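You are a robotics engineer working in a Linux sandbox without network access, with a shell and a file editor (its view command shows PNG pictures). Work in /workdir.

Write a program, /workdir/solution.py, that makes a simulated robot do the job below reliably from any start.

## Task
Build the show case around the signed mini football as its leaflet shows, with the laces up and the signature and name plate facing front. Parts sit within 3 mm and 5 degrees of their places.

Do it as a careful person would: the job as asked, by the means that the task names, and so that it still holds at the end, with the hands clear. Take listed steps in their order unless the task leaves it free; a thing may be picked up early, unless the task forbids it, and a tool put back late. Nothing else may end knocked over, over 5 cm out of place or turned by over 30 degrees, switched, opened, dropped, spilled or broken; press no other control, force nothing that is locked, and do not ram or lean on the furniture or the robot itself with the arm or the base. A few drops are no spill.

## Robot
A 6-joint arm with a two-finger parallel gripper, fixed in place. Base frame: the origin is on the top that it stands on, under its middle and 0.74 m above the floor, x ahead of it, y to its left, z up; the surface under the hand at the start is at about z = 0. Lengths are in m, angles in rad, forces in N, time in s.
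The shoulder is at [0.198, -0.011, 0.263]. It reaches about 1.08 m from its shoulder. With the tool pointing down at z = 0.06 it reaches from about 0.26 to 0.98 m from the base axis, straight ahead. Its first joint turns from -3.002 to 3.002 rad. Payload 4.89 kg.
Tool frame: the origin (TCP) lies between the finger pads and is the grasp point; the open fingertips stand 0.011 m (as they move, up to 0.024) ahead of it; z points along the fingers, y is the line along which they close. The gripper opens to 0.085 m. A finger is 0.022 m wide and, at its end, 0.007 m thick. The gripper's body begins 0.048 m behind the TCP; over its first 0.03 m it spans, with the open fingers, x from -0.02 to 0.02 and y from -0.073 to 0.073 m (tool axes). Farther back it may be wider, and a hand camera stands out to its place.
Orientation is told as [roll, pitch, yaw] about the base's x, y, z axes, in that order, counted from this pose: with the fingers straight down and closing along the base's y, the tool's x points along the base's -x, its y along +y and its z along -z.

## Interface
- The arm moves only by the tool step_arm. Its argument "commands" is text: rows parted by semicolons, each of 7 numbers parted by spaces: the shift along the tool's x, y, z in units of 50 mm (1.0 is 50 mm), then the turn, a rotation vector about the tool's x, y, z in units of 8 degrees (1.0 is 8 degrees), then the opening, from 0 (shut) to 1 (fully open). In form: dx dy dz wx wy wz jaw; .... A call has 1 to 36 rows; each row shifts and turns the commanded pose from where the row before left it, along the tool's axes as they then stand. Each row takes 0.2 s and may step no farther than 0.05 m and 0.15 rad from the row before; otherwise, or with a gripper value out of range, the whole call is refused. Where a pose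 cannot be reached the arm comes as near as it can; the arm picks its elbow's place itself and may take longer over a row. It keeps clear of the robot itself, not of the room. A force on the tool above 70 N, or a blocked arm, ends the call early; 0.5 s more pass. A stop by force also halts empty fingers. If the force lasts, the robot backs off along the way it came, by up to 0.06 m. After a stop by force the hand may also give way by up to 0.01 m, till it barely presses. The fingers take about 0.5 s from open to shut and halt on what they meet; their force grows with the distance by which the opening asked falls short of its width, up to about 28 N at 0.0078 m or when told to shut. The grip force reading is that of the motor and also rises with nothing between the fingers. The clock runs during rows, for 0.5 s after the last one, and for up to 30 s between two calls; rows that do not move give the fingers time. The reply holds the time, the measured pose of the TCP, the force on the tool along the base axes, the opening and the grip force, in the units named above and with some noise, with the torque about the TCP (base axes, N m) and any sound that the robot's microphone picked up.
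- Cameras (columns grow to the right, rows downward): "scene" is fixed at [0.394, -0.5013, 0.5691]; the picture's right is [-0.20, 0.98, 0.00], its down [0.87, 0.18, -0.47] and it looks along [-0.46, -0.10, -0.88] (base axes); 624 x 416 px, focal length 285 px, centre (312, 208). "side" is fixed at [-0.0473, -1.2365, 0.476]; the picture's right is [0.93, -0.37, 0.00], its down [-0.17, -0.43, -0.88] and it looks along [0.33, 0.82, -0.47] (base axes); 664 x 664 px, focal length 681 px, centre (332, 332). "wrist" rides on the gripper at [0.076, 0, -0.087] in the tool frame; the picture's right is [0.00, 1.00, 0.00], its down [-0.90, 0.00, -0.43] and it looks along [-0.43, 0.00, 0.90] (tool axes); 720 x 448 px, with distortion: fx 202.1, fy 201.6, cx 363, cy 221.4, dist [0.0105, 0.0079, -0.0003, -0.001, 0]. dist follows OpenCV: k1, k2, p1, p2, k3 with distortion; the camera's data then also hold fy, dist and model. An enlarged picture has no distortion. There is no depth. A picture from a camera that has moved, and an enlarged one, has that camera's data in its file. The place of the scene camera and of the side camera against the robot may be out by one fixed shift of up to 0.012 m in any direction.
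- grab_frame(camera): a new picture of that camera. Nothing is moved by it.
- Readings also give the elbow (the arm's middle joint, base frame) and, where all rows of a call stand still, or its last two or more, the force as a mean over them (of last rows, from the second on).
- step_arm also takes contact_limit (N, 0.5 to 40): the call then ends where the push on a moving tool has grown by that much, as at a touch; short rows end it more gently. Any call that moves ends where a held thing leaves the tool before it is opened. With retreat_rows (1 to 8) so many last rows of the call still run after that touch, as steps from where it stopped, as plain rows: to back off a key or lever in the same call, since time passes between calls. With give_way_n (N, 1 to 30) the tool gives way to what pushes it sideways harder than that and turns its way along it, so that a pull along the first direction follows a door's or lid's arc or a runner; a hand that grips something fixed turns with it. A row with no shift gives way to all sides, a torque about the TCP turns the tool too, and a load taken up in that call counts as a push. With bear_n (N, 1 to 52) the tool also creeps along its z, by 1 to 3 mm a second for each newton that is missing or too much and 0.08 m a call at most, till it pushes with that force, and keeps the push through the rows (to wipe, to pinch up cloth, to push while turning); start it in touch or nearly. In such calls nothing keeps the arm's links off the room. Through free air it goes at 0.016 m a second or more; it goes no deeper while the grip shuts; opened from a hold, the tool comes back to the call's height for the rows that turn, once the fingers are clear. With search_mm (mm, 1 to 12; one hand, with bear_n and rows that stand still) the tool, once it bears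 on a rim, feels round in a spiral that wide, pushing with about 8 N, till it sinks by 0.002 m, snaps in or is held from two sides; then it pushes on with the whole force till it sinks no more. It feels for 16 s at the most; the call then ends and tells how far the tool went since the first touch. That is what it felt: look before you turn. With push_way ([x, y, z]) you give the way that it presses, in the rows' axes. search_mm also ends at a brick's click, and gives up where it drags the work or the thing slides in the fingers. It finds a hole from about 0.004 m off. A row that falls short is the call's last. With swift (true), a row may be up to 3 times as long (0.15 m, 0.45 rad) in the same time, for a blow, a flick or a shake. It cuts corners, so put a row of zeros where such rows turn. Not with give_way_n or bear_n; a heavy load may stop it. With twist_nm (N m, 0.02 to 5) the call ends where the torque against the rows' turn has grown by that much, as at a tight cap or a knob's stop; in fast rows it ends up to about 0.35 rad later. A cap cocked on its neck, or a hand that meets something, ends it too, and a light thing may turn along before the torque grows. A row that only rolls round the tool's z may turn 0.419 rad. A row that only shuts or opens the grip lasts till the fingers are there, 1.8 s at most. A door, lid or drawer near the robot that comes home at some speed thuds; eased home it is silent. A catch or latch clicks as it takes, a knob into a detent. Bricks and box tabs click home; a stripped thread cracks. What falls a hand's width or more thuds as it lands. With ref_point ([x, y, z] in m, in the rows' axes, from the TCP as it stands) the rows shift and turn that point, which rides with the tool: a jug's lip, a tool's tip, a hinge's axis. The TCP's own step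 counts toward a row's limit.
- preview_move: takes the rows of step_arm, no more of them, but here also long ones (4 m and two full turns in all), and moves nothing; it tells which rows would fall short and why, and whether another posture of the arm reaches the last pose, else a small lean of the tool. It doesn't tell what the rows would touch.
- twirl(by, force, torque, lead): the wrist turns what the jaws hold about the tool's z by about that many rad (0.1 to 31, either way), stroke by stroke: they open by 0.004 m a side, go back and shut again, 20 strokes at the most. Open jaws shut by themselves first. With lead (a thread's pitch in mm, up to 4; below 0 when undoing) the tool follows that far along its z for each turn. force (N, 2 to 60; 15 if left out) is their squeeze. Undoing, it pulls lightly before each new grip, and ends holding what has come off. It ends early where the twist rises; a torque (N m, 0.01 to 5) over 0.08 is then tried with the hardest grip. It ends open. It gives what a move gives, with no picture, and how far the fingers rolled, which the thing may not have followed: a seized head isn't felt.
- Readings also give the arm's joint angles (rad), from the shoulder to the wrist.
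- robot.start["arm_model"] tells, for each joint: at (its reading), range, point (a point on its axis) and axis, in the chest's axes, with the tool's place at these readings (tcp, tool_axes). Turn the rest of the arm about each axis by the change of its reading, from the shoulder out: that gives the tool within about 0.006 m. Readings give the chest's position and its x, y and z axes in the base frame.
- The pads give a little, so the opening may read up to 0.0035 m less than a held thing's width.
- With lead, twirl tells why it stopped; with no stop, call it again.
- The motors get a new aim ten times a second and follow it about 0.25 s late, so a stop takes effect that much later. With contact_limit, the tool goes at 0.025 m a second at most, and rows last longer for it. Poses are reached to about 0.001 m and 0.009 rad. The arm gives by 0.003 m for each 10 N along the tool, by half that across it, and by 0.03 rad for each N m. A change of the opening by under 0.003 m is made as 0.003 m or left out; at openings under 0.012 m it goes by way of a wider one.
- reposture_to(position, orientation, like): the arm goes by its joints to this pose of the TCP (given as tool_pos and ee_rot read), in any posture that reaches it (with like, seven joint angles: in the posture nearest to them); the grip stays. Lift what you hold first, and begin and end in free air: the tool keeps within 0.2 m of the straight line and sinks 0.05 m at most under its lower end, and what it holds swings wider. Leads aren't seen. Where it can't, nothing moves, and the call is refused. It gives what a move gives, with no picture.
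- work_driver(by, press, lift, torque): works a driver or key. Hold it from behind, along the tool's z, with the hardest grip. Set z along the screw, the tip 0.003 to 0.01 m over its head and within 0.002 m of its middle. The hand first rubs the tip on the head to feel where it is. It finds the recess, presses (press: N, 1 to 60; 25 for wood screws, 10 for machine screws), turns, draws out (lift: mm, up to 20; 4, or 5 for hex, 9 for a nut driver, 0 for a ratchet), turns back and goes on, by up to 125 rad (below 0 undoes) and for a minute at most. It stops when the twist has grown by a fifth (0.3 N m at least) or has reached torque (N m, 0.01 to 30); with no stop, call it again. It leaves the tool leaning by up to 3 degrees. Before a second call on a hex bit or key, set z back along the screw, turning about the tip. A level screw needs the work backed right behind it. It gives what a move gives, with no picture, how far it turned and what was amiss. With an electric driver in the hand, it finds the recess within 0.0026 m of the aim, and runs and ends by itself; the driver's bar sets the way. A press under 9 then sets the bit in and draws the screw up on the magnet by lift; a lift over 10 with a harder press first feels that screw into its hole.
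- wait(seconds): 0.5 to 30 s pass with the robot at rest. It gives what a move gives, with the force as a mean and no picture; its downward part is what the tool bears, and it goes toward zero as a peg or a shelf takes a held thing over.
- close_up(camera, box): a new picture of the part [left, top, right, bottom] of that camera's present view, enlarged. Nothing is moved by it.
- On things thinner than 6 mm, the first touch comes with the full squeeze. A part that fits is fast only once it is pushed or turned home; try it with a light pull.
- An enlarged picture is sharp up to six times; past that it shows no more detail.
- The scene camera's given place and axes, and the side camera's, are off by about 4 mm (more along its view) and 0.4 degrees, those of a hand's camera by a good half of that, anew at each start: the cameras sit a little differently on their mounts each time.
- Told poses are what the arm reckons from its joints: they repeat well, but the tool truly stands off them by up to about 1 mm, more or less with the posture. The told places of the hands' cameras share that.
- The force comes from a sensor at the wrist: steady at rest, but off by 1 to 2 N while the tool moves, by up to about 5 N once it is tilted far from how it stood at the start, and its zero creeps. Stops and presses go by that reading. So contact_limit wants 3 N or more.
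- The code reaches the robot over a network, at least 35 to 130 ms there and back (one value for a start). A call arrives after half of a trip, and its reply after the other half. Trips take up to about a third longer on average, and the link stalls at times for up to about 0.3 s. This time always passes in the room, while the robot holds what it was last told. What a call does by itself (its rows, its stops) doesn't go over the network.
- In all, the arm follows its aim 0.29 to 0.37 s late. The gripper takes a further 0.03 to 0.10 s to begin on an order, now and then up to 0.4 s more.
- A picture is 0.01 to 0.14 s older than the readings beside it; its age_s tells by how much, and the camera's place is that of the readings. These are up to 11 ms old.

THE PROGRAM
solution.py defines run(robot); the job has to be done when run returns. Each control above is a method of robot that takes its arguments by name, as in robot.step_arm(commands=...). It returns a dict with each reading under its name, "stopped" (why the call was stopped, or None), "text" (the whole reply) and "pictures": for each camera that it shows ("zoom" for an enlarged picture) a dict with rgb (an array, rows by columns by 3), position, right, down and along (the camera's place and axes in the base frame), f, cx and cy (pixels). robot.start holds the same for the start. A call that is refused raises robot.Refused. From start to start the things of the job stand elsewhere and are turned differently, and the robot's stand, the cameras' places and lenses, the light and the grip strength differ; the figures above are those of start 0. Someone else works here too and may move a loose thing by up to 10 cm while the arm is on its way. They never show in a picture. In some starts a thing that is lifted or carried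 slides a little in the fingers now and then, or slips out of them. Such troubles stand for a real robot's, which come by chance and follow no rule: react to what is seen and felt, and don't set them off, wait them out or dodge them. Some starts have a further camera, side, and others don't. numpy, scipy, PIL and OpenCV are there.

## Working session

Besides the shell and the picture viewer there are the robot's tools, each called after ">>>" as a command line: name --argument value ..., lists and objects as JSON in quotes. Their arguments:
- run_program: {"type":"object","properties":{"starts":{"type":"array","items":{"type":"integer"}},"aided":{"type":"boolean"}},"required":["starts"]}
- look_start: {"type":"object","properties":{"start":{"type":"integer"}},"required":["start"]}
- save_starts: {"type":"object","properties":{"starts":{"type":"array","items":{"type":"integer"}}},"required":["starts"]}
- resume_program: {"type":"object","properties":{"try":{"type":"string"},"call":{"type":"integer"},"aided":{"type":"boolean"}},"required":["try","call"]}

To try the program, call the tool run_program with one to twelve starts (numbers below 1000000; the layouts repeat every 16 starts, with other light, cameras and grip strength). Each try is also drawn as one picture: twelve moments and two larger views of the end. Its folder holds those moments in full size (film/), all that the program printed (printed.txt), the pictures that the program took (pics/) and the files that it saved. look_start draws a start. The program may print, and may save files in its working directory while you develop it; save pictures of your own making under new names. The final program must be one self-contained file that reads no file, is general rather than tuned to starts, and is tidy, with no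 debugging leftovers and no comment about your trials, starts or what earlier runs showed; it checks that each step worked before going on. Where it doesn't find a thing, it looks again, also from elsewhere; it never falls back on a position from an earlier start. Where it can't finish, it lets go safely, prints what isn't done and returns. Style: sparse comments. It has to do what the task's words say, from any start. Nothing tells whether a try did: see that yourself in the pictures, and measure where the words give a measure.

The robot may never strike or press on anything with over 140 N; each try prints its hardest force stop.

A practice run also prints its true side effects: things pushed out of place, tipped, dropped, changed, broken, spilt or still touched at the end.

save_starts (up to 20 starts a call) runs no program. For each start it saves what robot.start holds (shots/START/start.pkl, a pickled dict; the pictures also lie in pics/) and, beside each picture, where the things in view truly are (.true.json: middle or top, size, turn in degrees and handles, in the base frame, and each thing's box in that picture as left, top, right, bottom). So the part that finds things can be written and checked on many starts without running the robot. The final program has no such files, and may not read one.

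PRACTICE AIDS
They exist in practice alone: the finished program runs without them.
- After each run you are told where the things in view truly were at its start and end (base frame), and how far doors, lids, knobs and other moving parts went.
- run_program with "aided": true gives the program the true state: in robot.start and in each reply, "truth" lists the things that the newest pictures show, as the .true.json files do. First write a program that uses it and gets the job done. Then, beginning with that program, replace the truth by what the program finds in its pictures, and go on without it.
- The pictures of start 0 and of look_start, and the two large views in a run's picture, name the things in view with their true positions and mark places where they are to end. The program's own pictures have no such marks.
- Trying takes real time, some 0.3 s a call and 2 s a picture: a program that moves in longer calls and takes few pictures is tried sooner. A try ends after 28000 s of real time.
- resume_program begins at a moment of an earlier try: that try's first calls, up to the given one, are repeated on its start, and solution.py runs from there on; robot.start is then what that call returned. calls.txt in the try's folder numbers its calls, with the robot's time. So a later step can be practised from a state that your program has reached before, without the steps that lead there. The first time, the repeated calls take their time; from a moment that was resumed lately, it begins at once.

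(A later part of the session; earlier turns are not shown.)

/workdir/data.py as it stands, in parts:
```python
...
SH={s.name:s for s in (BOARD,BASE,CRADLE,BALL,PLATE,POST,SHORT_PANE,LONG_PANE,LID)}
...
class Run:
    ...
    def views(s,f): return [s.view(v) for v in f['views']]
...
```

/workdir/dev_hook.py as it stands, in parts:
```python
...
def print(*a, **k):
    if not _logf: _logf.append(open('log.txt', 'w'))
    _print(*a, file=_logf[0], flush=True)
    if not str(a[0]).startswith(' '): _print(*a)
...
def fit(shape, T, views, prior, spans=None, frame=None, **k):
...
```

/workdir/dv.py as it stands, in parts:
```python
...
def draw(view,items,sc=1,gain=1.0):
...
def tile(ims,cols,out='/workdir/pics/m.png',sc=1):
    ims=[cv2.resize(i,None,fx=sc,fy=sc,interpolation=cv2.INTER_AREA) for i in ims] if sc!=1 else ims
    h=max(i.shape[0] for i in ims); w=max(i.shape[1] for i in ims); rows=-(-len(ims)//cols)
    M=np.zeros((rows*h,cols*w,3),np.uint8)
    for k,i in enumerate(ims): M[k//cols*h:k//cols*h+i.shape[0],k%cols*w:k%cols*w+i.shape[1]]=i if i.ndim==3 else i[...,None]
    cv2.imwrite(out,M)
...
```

```bash
cd /workdir; cat > sf.py <<'E'
from data import *
# sf.py run fit... : draws the fits
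r=Run(sys.argv[1]); ims=[]
for k in map(int,sys.argv[2:]):
    f=r.fits[k]
    for v in r.views(f):
        im=draw(v,[(SH[f['shape']],f['T'])],1,1.3); cv2.putText(im,f"{k} {f['who']} {f['share']:.2f}",(5,18),0,.6,(0,255,255),2); ims.append(im)
tile(ims,min(3,len(ims)) if len(ims)!=4 else 2,sc=1 if len(ims)<5 else .85)
E
python3 sf.py 017_start0 124 125 127 128; ./lg 017_start0 400| grep search
```

```text
 search0 c9 base [(0.74, 204, -514), (0.09, 205, -426)]
 search1 c28 board [(0.68, 274, -746), (0.48, 293, -255), (0.11, 275, -871), (0.08, 423, -255)]
 search2 c34 cradle [(0.74, 233, -335), (0.14, 448, 129), (0.12, 478, 137), (0.08, 503, 137), (0.07, 241, -305), (0.07, 225, -363), (0.04, 185, 59)]
 search3 c34 football [(0.43, 367, -330), (0.03, 355, 1), (0.01, 408, -17)]
 search4 c34 lid [(0.45, 242, -203), (0.2, 216, -539), (0.14, 252, -57), (0.12, 217, -488), (0.11, 371, -186), (0.1, 350, -542), (0.1, 118, -193)]
 search5 c34 long pane [(0.48, 364, -683), (0.45, 248, -683), (0.08, 308, -666), (0.05, 190, -666), (0.03, 444, 73), (0.01, 433, 137)]
 search6 c34 short pane [(0.47, 308, -683), (0.34, 189, -683), (0.25, 364, -667), (0.25, 248, -697), (0.24, 364, -700), (0.16, 248, -667), (0.07, 239, 127)]
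 search7 c34 post [(0.57, 325, -785), (0.4, 325, -848), (0.39, 224, -785), (0.35, 225, -848), (0.24, 18, -167), (0.24, 148, 64), (0.22, 34, -168)]
 search8 c34 name plate [(0.63, 364, -194), (0.35, 198, -692), (0.25, 296, 75), (0.24, 424, 91), (0.24, 256, -693), (0.13, 490, 34), (0.12, 462, 89)]
 search9 c547 long pane [(0.52, 248, -682), (0.19, 245, -620), (0.15, 309, -661), (0.09, 192, -648), (0.08, 192, -702)]
 search10 c547 short pane [(0.46, 192, -685), (0.26, 248, -684), (0.23, 307, -693), (0.22, 245, -630), (0.06, 192, -631), (0.04, 235, -719)]
 search11 c547 post [(0.66, 324, -785), (0.55, 224, -785), (0.42, 325, -847), (0.39, 225, -847), (0.23, 333, -785), (0.18, 365, -693), (0.18, 282, -609)]
 search12 c948 long pane [(0.54, 248, -682), (0.53, 365, -682), (0.09, 193, -701), (0.08, 193, -649), (0.06, 308, -699), (0.06, 365, -630), (0.05, 248, -614)]
 search13 c948 short pane [(0.51, 193, -684), (0.48, 308, -681), (0.33, 248, -666), (0.27, 365, -666), (0.27, 365, -699), (0.12, 248, -629), (0.12, 249, -714)]
 search14 c948 post [(0.64, 325, -785), (0.43, 326, -848), (0.39, 225, -848), (0.37, 296, -785), (0.36, 231, -785), (0.34, 276, -785), (0.31, 259, -785)]
 search15 c980 long pane [(0.66, 367, -681), (0.55, 249, -684), (0.15, 249, -628), (0.12, 367, -628), (0.06, 306, -701), (0.06, 192, -702), (0.05, 306, -645)]
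 search16 c980 short pane [(0.39, 367, -666), (0.37, 306, -683), (0.36, 190, -684), (0.31, 367, -698), (0.29, 249, -701), (0.18, 249, -635), (0.13, 367, -629)]
 search17 c980 post [(0.59, 325, -785), (0.35, 325, -847), (0.34, 290, -786), (0.31, 275, -785), (0.31, 246, -785), (0.28, 225, -848), (0.26, 230, -786)]
 search18 c1012 long pane [(0.52, 248, -683), (0.52, 364, -683), (0.09, 191, -645), (0.09, 248, -632), (0.08, 191, -702), (0.08, 308, -701), (0.07, 308, -644)]
 search19 c1012 short pane [(0.5, 308, -681), (0.46, 191, -684), (0.29, 248, -676), (0.27, 364, -667), (0.16, 364, -712), (0.15, 249, -714), (0.1, 248, -635)]
 search20 c1012 post [(0.64, 325, -786), (0.4, 225, -848), (0.39, 325, -847), (0.39, 279, -786), (0.34, 242, -785), (0.34, 301, -785), (0.3, 264, -785)]
 search21 c1044 long pane [(0.48, 364, -683), (0.44, 248, -684), (0.09, 251, -636), (0.08, 305, -701), (0.06, 191, -702), (0.06, 365, -634), (0.06, 305, -645)]
 search22 c1044 short pane [(0.5, 305, -682), (0.4, 191, -684), (0.34, 251, -668), (0.3, 364, -667), (0.2, 248, -712), (0.11, 251, -629), (0.1, 366, -715)]
 search23 c1044 post [(0.63, 325, -785), (0.36, 325, -847), (0.35, 247, -785), (0.34, 286, -785), (0.31, 225, -848), (0.29, 271, -785), (0.27, 302, -785)]
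```

View /workdir/pics/m.png

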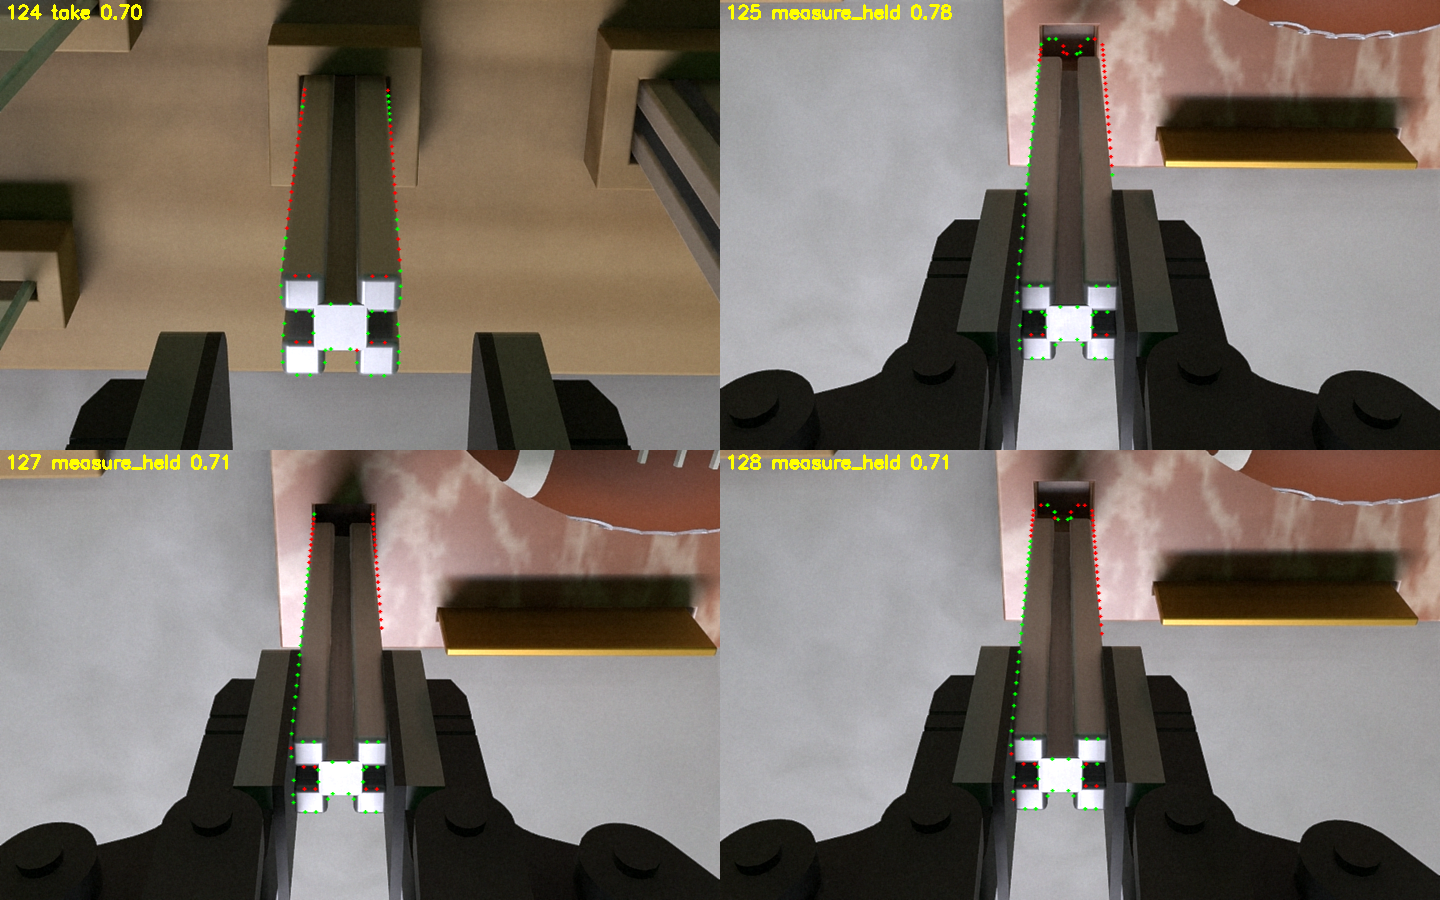

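```bash
cd /workdir; ./lg 017_start6 | sed -n '/inspect lid/,$p' | head -20; echo; ./lg 017_start2 | grep -n -B4 -A6 "STOP\|nowhere" | cut -c1-220 | head -90
```

```text
 fit194 c692 inspect lid 0.64 by [0.1 -1.1 1.8] [-0.9 -0.3 0.2] -> [222. -102.5 26.8] [-0.9 -0.3 90.1] ERR [-1. 0.5 1.8] yaw -90.0 tilt 0
 fit195 c695 take lid 0.58 by [-0.1 -0.3 -1.8] [0.4 0. 0. ] -> [222.3 -102.6 25. ] [-0.5 -0.3 90.2] ERR [-0.7 0.4 -0. ] yaw -90.0 tilt 0
 grip c697 0.0 -> 23.1 44.9 [0.2 0.3 0.3] tool [231.2 -102.1 53.5] [0.4 23.4 0.2] t 858.1
 fit196 c700 measure_held lid 0.80 by [0.8 0.1 -0.1] [-0. 1.3 -0.1] -> [242.8 -404.7 135.7] [1.4 0.1 83. ] ERR [0.8 0.3 -0.3] yaw -97.0 tilt 1
 fit197 c701 measure_base base 0.27 by [0.7 -0. -0.1] [0. -0. -0.5] -> [231.7 -403.6 11. ] [-0.2 -0. -97.5] ERR [-0.3 -0.6 0. ] yaw -97.0 tilt 0
 STOP 703 stopped in row 14: the held thing left the tool; the commanded pose is now the measured one [0.2, 0.5, 0.6] [0.2339, -0.4492, 0.3318]
 TEXT 703 stopped in row 14: the held thing left the tool; the commanded pose is now the measured one
trying again: the arm did not get there (stopped in row 14: the held thing left the tool; the commanded pose is now the measured one)
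 grip c704 10.0 -> 10.0 0.0 [0.3 0.3 0.5] tool [233.8 -449.2 331.5] [-0.2 5.4 -42.2] t 871.5
 search9 c711 lid [(0.05, 234, -347), (0.05, 329, -566), (0.04, 335, -336), (0.04, 185, -568), (0.03, 104, -409), (0.02, 279, -422), (0.02, 382, -432)]
 search10 c720 lid [(0.15, 66, -125), (0.12, 256, -397), (0.08, 283, -114), (0.07, 138, -101), (0.05, 331, -594), (0.04, 380, -435), (0.04, 185, -593)]
 search11 c756 lid [(0.15, 63, -126), (0.11, 321, -718), (0.09, -297, -792), (0.08, 283, -107), (0.07, 616, -139), (0.06, 464, -85), (0.04, 465, -146)]
stopped: no lid is to be seen; not built in: lid
 mount [2.4 1. 2.1] [0.1 -0. 0. ] gains [0.91 0.86 0.84] calls 757

346- fit327 c1394 check post 0.77 by [0. -0. -0.1] [-0. -0.1 0.1] -> [264.2 -426.8 52.2] [-0.1 -0.4 -15. ] ERR [0.2 -0.8 -0.8] yaw -105.0 tilt 0
347- fit328 c1400 inspect short pane 0.90 by [-1.4 0.6 0.8] [1.7 0.1 0.1] -> [306.6 -684.4 46.8] [1.7 0.1 89.9] ERR [1.6 -1.4 0.8] yaw -90.0 tilt 3
348- fit329 c1403 take short pane 0.99 by [0.4 0.9 -0.4] [0.5 0. 0.1] -> [305.7 -684. 45.6] [2.2 0.1 90.1] ERR [0.7 -1. -0.4] yaw -90.0 tilt 3
349- grip c1405 0.0 -> 2.8 29.7 [-0.2 0. 0.2] tool [307.2 -685.3 84.8] [-2.4 -0.2 -89.8] t 1377.7
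350: STOP 1406 stopped in row 8: the held thing left the tool; the commanded pose is now the measured one [-0.4, -0.1, 0.0] [0.3091, -0.6845, 0.141]
351- TEXT 1406 stopped in row 8: the held thing left the tool; the commanded pose is now the measured one
352-trying again: the arm did not get there (stopped in row 8: the held thing left the tool; the commanded pose is now the measured one)
353- grip c1407 10.0 -> 9.9 0.0 [-0.6 0. -0.1] tool [309.2 -684.5 141. ] [-2.5 -0.2 -89.7] t 1381.2
354- search15 c1414 long pane [(0.6, 250, -684), (0.56, 367, -683), (0.07, 299, -702), (0.06, 191, -666)]
355- search16 c1414 short pane [(0.44, 299, -685), (0.38, 191, -684), (0.3, 367, -665), (0.28, 367, -702), (0.27, 250, -700), (0.25, 250, -667)]
356- fit340 c1420 inspect short pane 0.90 by [0. -2.5 0.3] [-3.4 -0. 0.1] -> [301.8 -684.7 46.3] [-3.4 -0. 90.1] ERR [-0.2 -0.7 0.3] yaw -90.0 tilt 4
--
399- fit363 c1588 check long pane 0.95 by [-1.1 -1.3 1.5] [-0.4 -0.3 0.1] -> [335.7 -511.1 60.8] [-0.7 -0.2 74.8] ERR [0.7 -1.1 1.8] yaw -105.0 tilt 0
400- fit364 c1594 inspect lid 0.69 by [0.3 0.5 -0.2] [-0.2 0.2 -0.1] -> [222.9 -199.8 24.8] [-0.2 0.2 96.2] ERR [0.9 -0.8 -0.2] yaw -84.0 tilt 0
401- fit365 c1597 take lid 0.67 by [0.2 0.3 -0.2] [-0. 0. 0.] -> [222.6 -199.6 24.6] [-0.3 0.2 96.2] ERR [0.6 -0.6 -0.4] yaw -84.0 tilt 0
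402- grip c1599 0.0 -> 23.6 34.9 [-0.4 -0.1 0.5] tool [227. -199.5 53. ] [0. -11.5 -174. ] t 1628.0
403: STOP 1600 stopped in row 7: the held thing left the tool; the commanded pose is now the measured one [-0.9, 0.2, -0.3] [0.2323, -0.1989, 0.1009]
404- TEXT 1600 stopped in row 7: the held thing left the tool; the commanded pose is now the measured one
405-trying again: the arm did not get there (stopped in row 7: the held thing left the tool; the commanded pose is now the measured one)
406- grip c1601 10.0 -> 9.9 0.1 [-1.1 0. -0.4] tool [232.3 -198.9 101. ] [0. -11.6 -174. ] t 1631.4
407- search17 c1608 lid [(0.44, 226, -200), (0.43, 65, -142), (0.1, 337, -189), (0.08, 204, -127), (0.05, 155, -205), (0.03, 196, -29), (0.0, 58, -30)]
408- fit373 c1614 inspect lid 0.72 by [-0.3 -0.5 0.1] [-0.2 -0. -0.1] -> [226.6 -200.7 25.1] [-0.2 -0. 95.9] ERR [1.6 -0.7 0.1] yaw -84.0 tilt 0
409- fit374 c1617 take lid 0.70 by [0.2 1. -0.3] [-0.1 0.1 0.1] -> [225.6 -200.5 24.8] [-0.3 0.1 96. ] ERR [0.6 -0.5 -0.2] yaw -84.0 tilt 0
--
412- fit376 c1623 measure_base base 0.34 by [-0. -0.5 -0.1] [-0. -0. 0.2] -> [301.5 -500.7 11. ] [-0.3 0.1 74.9] ERR [0.5 -0.7 -0. ] yaw 75.0 tilt 0
413- search18 c1629 base [(0.25, 302, -501), (0.02, 288, -593)]
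414- search19 c1638 base [(0.3, 302, -502)]
415- search20 c1673 base [(0.12, 303, -502), (0.06, 720, -585)]
416:trying again: the base is nowhere to be seen
417- fit387 c1675 measure_held lid 0.88 by [0.4 0.5 0.1] [-0.1 0.2 -0. ] -> [225.5 -199.6 61.4] [-0.8 -0. 96.2] ERR [0.5 -0.6 -0.6] yaw -84.0 tilt 0
418- settle True 1 calls, off [-0.03 -0.04 0.23] max 0.22 tilt [-0.4 -1.2 -1.9]
419- feel c1685 10.0 -> False went 9.6 [(-1.0, -0.3, -1.0), (-0.6, -0.4, -0.7), (-0.6, -0.3, -0.7)] rel [270.6 141.7 -65.8] [0. -0.1 21.4]
420- feel c1694 16.6 -> True went 11.7 [(-0.7, -0.2, -0.4), (-1.0, -0.2, -0.8), (0.3, 2.0, 7.2)] rel [269.7 140.9 -77.5] [0. -0.1 21.4]
421- grip c1695 33.6 -> 33.5 0.1 [-1. -0.3 0.1] tool [229.7 -199. 52.4] [-0.1 -11.7 -174.4] t 1742.4
422- search21 c1702 lid [(0.52, 227, -200), (0.11, 146, -29), (0.09, 102, -225), (0.06, 315, -173), (0.04, 119, -291), (0.04, 292, -33), (0.03, 397, -123)]
--
426- fit397 c1716 measure_held lid 0.96 by [-0.8 0.1 0.1] [-0. -0.3 0. ] -> [290.1 -497.4 135.5] [-0.6 0.3 75. ] ERR [0.1 -0.4 0.5] yaw -105.0 tilt 1
427- fit398 c1717 measure_base base 0.21 by [0.6 0.1 -0. ] [0. -0. 0.3] -> [301.1 -500. 11.1] [-0.3 0.1 75. ] ERR [0.1 -0. 0.1] yaw 75.0 tilt 0
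428- search22 c1723 base [(0.3, 302, -501), (0.04, 281, -580)]
429- search23 c1732 base [(0.29, 303, -502), (0.04, 281, -582)]
430: STOP 1737 stopped in row 10: the held thing left the tool; the commanded pose is now the measured one [-0.6, 0.1, 0.1] [0.4025, -0.2171, 0.3891]
431- TEXT 1737 heard: thud
432- TEXT 1737 stopped in row 10: the held thing left the tool; the commanded pose is now the measured one
433-trying again: the arm did not get there (stopped in row 10: the held thing left the tool; the commanded pose is now the measured one)
434- grip c1738 10.0 -> 9.9 0.0 [-0.5 0.1 0.1] tool [402.7 -217.2 388.8] [0. 0.1 170.8] t 1812.3
435- search24 c1745 lid [(0.57, 420, -204), (0.07, 432, -122), (0.06, 320, -179), (0.05, 333, -299), (0.05, 326, -237), (0.03, 479, -297), (0.02, 375, -94)]
436- fit414 c1751 inspect lid 0.68 by [0.2 0.7 2.3] [4.1 0. 0.2] -> [419. -203.7 27.3] [4.1 0. 81.1] ERR [1. -0.7 3.3] yaw 81.0 tilt 9
--
440- fit417 c1760 measure_base base 0.40 by [-0.3 -1.1 -0.1] [0. -0. 0.3] -> [302. -501.1 11. ] [-0.3 0.1 75. ] ERR [1. -1.1 -0. ] yaw 75.0 tilt 0
441- search25 c1766 base [(0.25, 302, -502), (0.03, 222, -500)]
442- search26 c1775 base [(0.25, 302, -502)]
443- search27 c1811 base [(0.14, 303, -502), (0.05, 717, -578)]
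444:trying again: the base is nowhere to be seen
445- fit428 c1813 measure_held lid 0.84 by [0.2 0.4 -0.8] [1.6 1.1 0.3] -> [420.3 -204.1 62.9] [2.5 -1.5 80.9] ERR [1.3 -0.1 -0.1] yaw 81.0 tilt 2
446- settle True 4 calls, off [-0.14 0.15 0.51] max 0.27 tilt [2.1 -1.2 0.7]
447- feel c1826 10.0 -> False went 9.8 [(-0.7, -0.6, -0.7), (-0.7, -0.6, -0.9), (-0.7, -0.2, -1.0)] rel [317.8 -44.6 -65.5] [4.6 -0.2 6. ]
448- feel c1839 16.7 -> True went 14.9 [(-0.9, 0.4, 0.0), (-0.8, 0.4, 1.2), (-0.9, 1.0, 6.0)] rel [317.7 -45.7 -80.4] [4.9 -0.1 6. ]
449- grip c1840 33.2 -> 33.2 0.1 [-0.9 0. 0.4] tool [420.5 -204.6 53.5] [-3.4 0.7 -99.9] t 1923.5
450- search28 c1847 lid [(0.49, 420, -205), (0.1, 423, -75), (0.06, 332, -284), (0.05, 295, -213), (0.05, 480, -294), (0.03, 301, -155), (0.01, 487, -377)]
```

View /workdir/runs/017_start6/film.png

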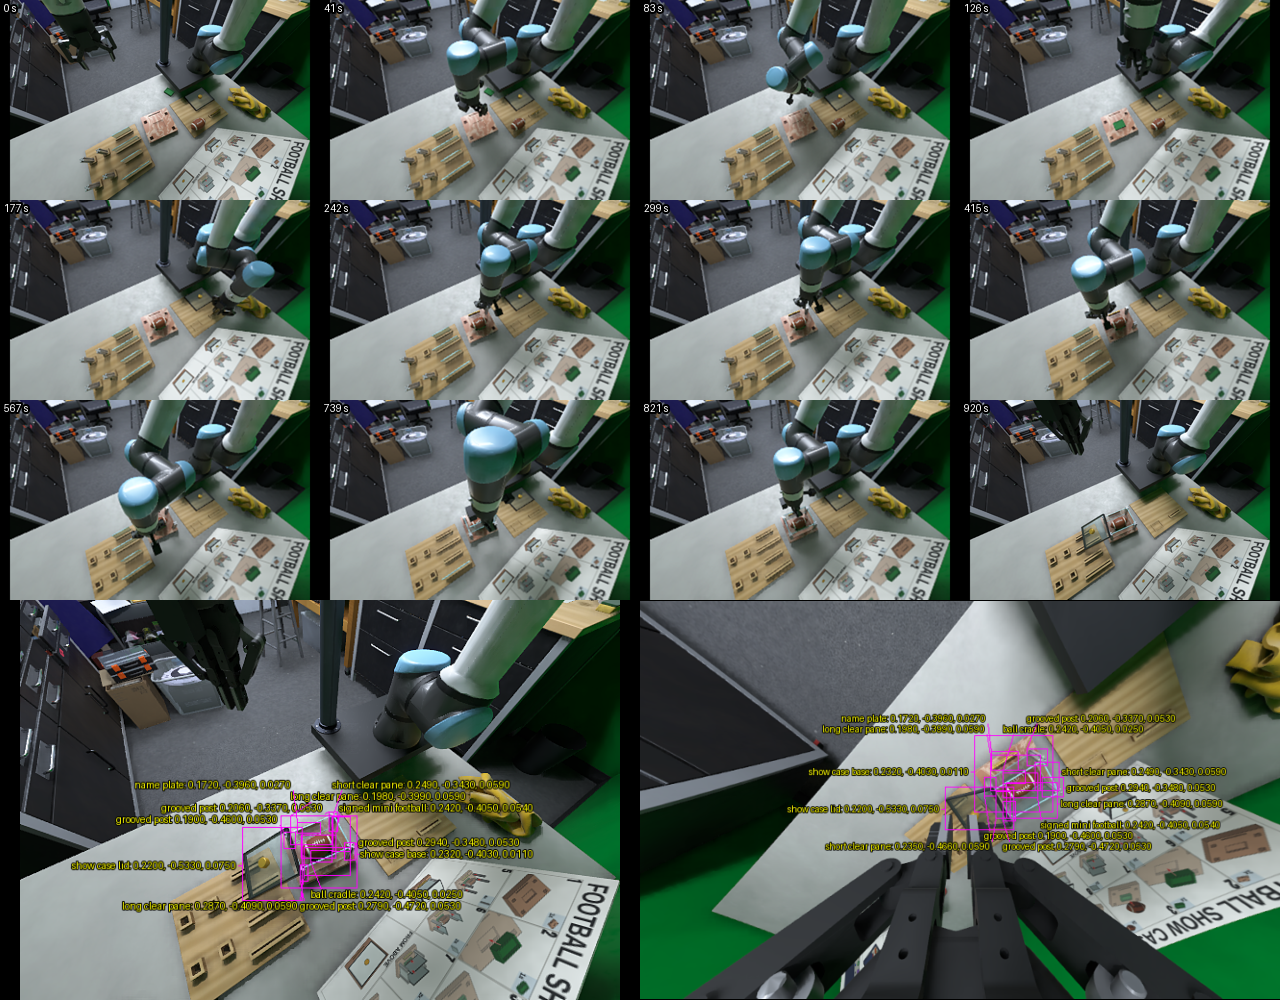

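```bash
cd /workdir; cat > slides.py <<'E'
from data import *
for d in sorted(glob.glob('/workdir/runs/'+sys.argv[1])):
    out=[]; first=False
    for l in open(d+'/log.txt'):
        w=l.replace('[',' ').replace(']',' ').split()
        if w and w[0]=='grip' and w[2]=='0.0': first=True; out.append(f"| {float(w[4]):.0f}")
        if 'measure_held' in l:
            i=w.index('by'); v=[float(x) for x in w[i+1:i+7]]
            if first or abs(v[2])>1.5 or abs(v[4])>2: out.append(f"{w[i-2][:4]}:{v[2]:.1f}"+(f"/{v[4]:.0f}deg" if abs(v[4])>1.5 else '')+(f"/y{v[1]:.0f}" if abs(v[1])>1.5 else ''))
            first=False
        if 'STOP' in l and 'left the tool' in l: out.append(f"OUT(row{w[5]} z{float(w[-1])*1e3:.0f})")
    print(os.path.basename(d),' '.join(out))
E
python3 slides.py '01[0-25-9]_*'; python3 - <<'E'
import sys; sys.path.insert(0,'/workdir')
from data import *
for name,cs in (('017_start2',(1405,1406,1599,1600,1730,1737)),('017_start6',(697,698,699,703))):
    r=Run(name)
    for c,k,rep in r.D['log']:
        if c in cs or (name[-1]=='2' and 1710<c<1738): print(name,c,len(k['commands'].split(';')),rep['clock'],rep['tool_pos'],rep['grip_width'],rep['gripper_force'],rep['ft_force'])
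E
```

```text
017_start2 1405 3 1377.7 [0.3072, -0.6853, 0.0848] 0.0028 29.7 [-0.2, 0.0, 0.2]
017_start2 1406 10 1379.7 [0.3091, -0.6845, 0.141] 0.0 26.6 [-0.4, -0.1, 0.0]
017_start2 1599 3 1628.0 [0.227, -0.1995, 0.053] 0.0236 34.9 [-0.4, -0.1, 0.5]
017_start2 1600 14 1629.9 [0.2323, -0.1989, 0.1009] 0.0 27.8 [-0.9, 0.2, -0.3]
017_start2 1712 16 1770.3 [0.2308, -0.1987, 0.0526] 0.0335 0.1 [-1.0, -0.4, 0.4]
017_start2 1713 3 1771.8 [0.2308, -0.1985, 0.0527] 0.0236 35.0 [-1.0, -0.2, 0.2]
017_start2 1714 14 1775.3 [0.2457, -0.1972, 0.1438] 0.0236 34.4 [-0.8, 0.1, -1.5]
017_start2 1715 15 1779.0 [0.2946, -0.4986, 0.1631] 0.0236 35.0 [-1.3, 0.0, -0.8]
017_start2 1719 36 1787.6 [0.2109, -0.4831, 0.332] 0.0236 34.5 [-0.7, -0.8, -1.5]
017_start2 1722 6 1789.7 [0.3164, -0.4806, 0.3317] 0.0236 34.8 [-1.0, -0.4, -1.1]
017_start2 1725 12 1793.4 [0.173, -0.734, 0.3899] 0.0236 34.2 [-0.2, -0.2, -1.1]
017_start2 1728 11 1796.5 [0.179, -0.4332, 0.3876] 0.0229 34.8 [0.0, -0.9, -1.5]
017_start2 1731 28 1803.1 [0.2754, -0.2052, 0.3891] 0.0229 34.7 [-1.0, -0.3, -1.1]
017_start2 1734 18 1808.0 [0.4049, -0.054, 0.3883] 0.0229 34.7 [-0.2, -0.3, -1.0]
017_start2 1737 16 1810.8 [0.4025, -0.2171, 0.3891] 0.0 28.7 [-0.6, 0.1, 0.1]
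017_start6 697 3 858.1 [0.2312, -0.1021, 0.0535] 0.0231 44.9 [0.2, 0.3, 0.3]
017_start6 698 14 861.6 [0.2594, -0.1025, 0.1394] 0.0231 44.9 [0.1, 0.1, -1.3]
017_start6 699 17 865.8 [0.2514, -0.4059, 0.1641] 0.0231 44.9 [0.7, -0.2, -0.5]
017_start6 703 17 869.9 [0.2339, -0.4492, 0.3318] 0.0 36.1 [0.2, 0.5, 0.6]Traceback (most recent call last):
  File "/workdir/slides.py", line 4, in <module>
    for l in open(d+'/log.txt'):
             ~~~~^^^^^^^^^^^^^^
FileNotFoundError: [Errno 2] No such file or directory: '/workdir/runs/010_start0/log.txt'
```

```bash
cd /workdir; python3 slides.py '01[5-9]_*'; ./lg 017_start2 | sed -n '/inspect post/,$p' | grep -v "settle\|measure_base" | head -24
```

```text
015_start0 | 57 crad:-0.4 | 52 foot:-1.4 | 3 plat:0.3 | 15 post:0.4 | 15 post:-0.1 | 15 post:-1.0
015_start1 
015_start6 | 57 crad:-0.9/2deg | 52 foot:0.3 | 3 plat:-0.2 | 15 post:5.2 post:-0.4/2deg post:3.4 post:-4.5/3deg post:4.3/-3deg post:0.1/-2deg post:1.2/-3deg post:-0.1/2deg | 15 OUT(row7: z210)
016_start1 
017_start0 | 57 crad:-0.6 | 52 foot:0.4 | 3 plat:-0.4 | 15 post:-0.2/4deg post:0.2/-2deg | 15 post:-0.4/4deg post:-1.2/3deg post:1.0/-3deg
017_start1 | 57 crad:0.0 | 52 foot:0.5 | 3 plat:0.5 | 15 post:0.3 | 15 post:0.0 | 15 post:0.6 | 15 post:-0.1 | 3 pane:-0.1 | 3 pane:0.3 | 3 pane:0.5 | 3 pane:0.5 | 23 lid:1.1
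017_start2 | 57 crad:-0.9 | 52 foot:0.0 | 3 plat:-4.2 | 15 post:0.0 | 15 post:-0.7/3deg | 15 post:-0.2 | 15 post:-0.5/2deg | 15 post:-0.6/2deg post:-5.0 post:5.2 | 15 post:-1.9/3deg | 3 OUT(row8: z141) | 3 pane:0.4 | 3 pane:0.1 | 3 pane:-0.2 | 3 pane:-0.9 | 24 OUT(row7: z101) | 24 lid:0.4 | 24 lid:0.1 OUT(row10: z389) | 24 lid:-3.6/-2deg | 24 lid:-8.1
017_start6 | 57 crad:-0.6 | 52 foot:0.2 | 3 plat:0.6 | 15 post:-0.7/3deg | 15 post:-7.4/2deg post:-3.9 post:-6.4/-2deg | 15 post:-0.7/2deg post:0.3/-2deg | 15 post:0.4 | 3 pane:-0.7 | 3 pane:-0.4 | 3 pane:-6.9/y-2 | 3 pane:-7.7 | 23 lid:-0.1 OUT(row14: z332)
 fit121 c202 inspect post 0.87 by [-0.1 -0.2 0.2] [-0.1 -0.1 -1. ] -> [325.9 -786.2 53.7] [-0.1 -0.1 -0.5] ERR [0.9 -1.2 -0.3] yaw -90.0 tilt 0
 fit122 c205 take post 0.70 by [-0.8 0.5 0.2] [-0.1 -0. 0.2] -> [325.2 -785.7 53.6] [-0.1 -0.2 -0.3] ERR [0.2 -0.7 -0.4] yaw -90.0 tilt 0
 grip c207 0.0 -> 14.9 34.4 [-0.1 0.4 1. ] tool [324.7 -786.4 97.7] [0.2 0.3 -179.8] t 259.1
 fit123 c210 measure_held post 0.72 by [0.2 0.1 0. ] [-0. 0. 0.] -> [318.3 -569.1 88.6] [-0.1 0. -15.3] ERR [0.3 -1.1 -0.4] yaw -105.0 tilt 0
 feel c228 10.0 -> False went 9.4 [(-0.5, -0.2, 0.3), (-0.3, 0.1, 0.6), (-0.1, 0.1, 0.3)] rel [0. 0.2 11. ] [0. 0.2 -0.3]
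 feel c239 16.0 -> True went 11.0 [(0.0, -0.2, 0.0), (-0.1, 0.4, 3.1), (-0.3, 1.1, 5.4)] rel [-0.3 0. 0. ] [0. 0.2 -0.3]
 grip c240 24.9 -> 25.1 0.0 [0.2 -0.1 0.4] tool [318.4 -569.3 96.7] [0.1 0.3 164.6] t 297.4
 fit126 c243 check post 0.90 by [-0.3 -0.2 -0.5] [-0.1 0. -0.3] -> [318.8 -569.6 52.1] [-0.2 -0.3 -15.4] ERR [-0.2 -0.6 -0.9] yaw -105.0 tilt 0
 fit127 c269 inspect post 0.81 by [0.4 0.1 0.9] [0. 0.1 0.2] -> [225.5 -786.1 54.4] [0. 0.1 -0.3] ERR [0.5 -1.1 0.4] yaw -90.0 tilt 0
 fit128 c272 take post 0.71 by [-0.3 0.3 0.1] [-0. -0. 0.1] -> [225.2 -785.8 53.6] [0. 0.1 -0.2] ERR [0.2 -0.8 -0.4] yaw -90.0 tilt 0
 grip c274 0.0 -> 14.9 35.2 [-0.2 0. 0.7] tool [225.1 -786.2 98.1] [0.3 0.1 179.9] t 315.7
 fit129 c277 measure_held post 0.75 by [0.2 -0.2 -0.7] [-0. 2.7 0. ] -> [233.5 -546.3 87.9] [-0.2 -2.7 -15.1] ERR [1.5 -1.3 -1.1] yaw -105.0 tilt 0
 feel c289 10.0 -> True went 7.8 [(-0.3, 0.1, 0.1), (-0.4, 0.2, 0.9), (-0.4, 0.4, 2.9)] rel [0.2 -0.8 13.3] [0.1 0.2 0. ]
 fit131 c290 measure_held post 0.80 by [0.1 0.3 -0.1] [-0. -0.7 0. ] -> [231.7 -547. 65.7] [0. 0.6 -15.1] ERR [0.7 -1. -0.3] yaw -105.0 tilt 2
 fit132 c292 measure_held post 0.68 by [0. -0.1 -0.3] [-0. 2. 0.] -> [232.6 -546.9 77.1] [0. -1.5 -15.1] ERR [1.6 -0.9 -0.9] yaw -105.0 tilt 2
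 feel c309 10.0 -> True went 8.0 [(-0.3, -0.3, 0.0), (-0.3, 0.0, 0.8), (-0.6, 0.3, 3.0)] rel [0.1 0.3 12.8] [-0.1 0.3 -0.1]
 fit134 c310 measure_held post 0.77 by [0.2 -0.1 0.3] [-0. -1. 0.] -> [231.4 -545.4 65.5] [-0.2 1. -15.2] ERR [1.4 -1.4 -0.5] yaw -105.0 tilt 4
 fit135 c312 measure_held post 0.75 by [0.1 -0.2 -0.4] [-0. 0.3 -0. ] -> [232.3 -545.9 76.8] [-0.2 0.6 -15.2] ERR [1.3 -0.9 -1.2] yaw -105.0 tilt 4
 feel c325 10.0 -> True went 8.6 [(-0.4, 0.5, 0.5), (-0.5, 0.3, 0.5), (-0.1, 0.2, 3.0)] rel [0.1 0.8 12.4] [-0.1 0.1 -0.1]
 fit137 c326 measure_held post 0.82 by [0.1 0.3 0.2] [-0. -1.1 0. ] -> [231.8 -545.4 65.1] [-0.2 0.9 -15.2] ERR [0.8 -0.4 -0.9] yaw -105.0 tilt 3
 fit138 c328 measure_held post 0.77 by [0.1 0.1 -0.3] [0. 1. -0.] -> [232.7 -545.6 77.5] [-0.1 -0.1 -15.2] ERR [0.7 -0.6 -1.5] yaw -105.0 tilt 3
 feel c343 10.0 -> True went 9.0 [(-0.3, -0.1, 0.2), (-0.8, -0.4, 0.3), (-0.8, 0.7, 2.9)] rel [0.2 -1. 12.4] [-0. 0.1 -0.2]
 fit140 c344 measure_held post 0.80 by [0.2 0.1 0.2] [-0. -0.8 0. ] -> [231.1 -546.8 65.1] [-0.1 0.6 -15.3] ERR [0.1 -0.8 -0.9] yaw -105.0 tilt 3
 fit141 c346 measure_held post 0.80 by [0.1 -0.3 -0.4] [0. 0.6 0. ] -> [231.4 -546.4 77.3] [-0.1 -0.2 -15.3] ERR [0.4 -0.4 -1.7] yaw -105.0 tilt 3
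```

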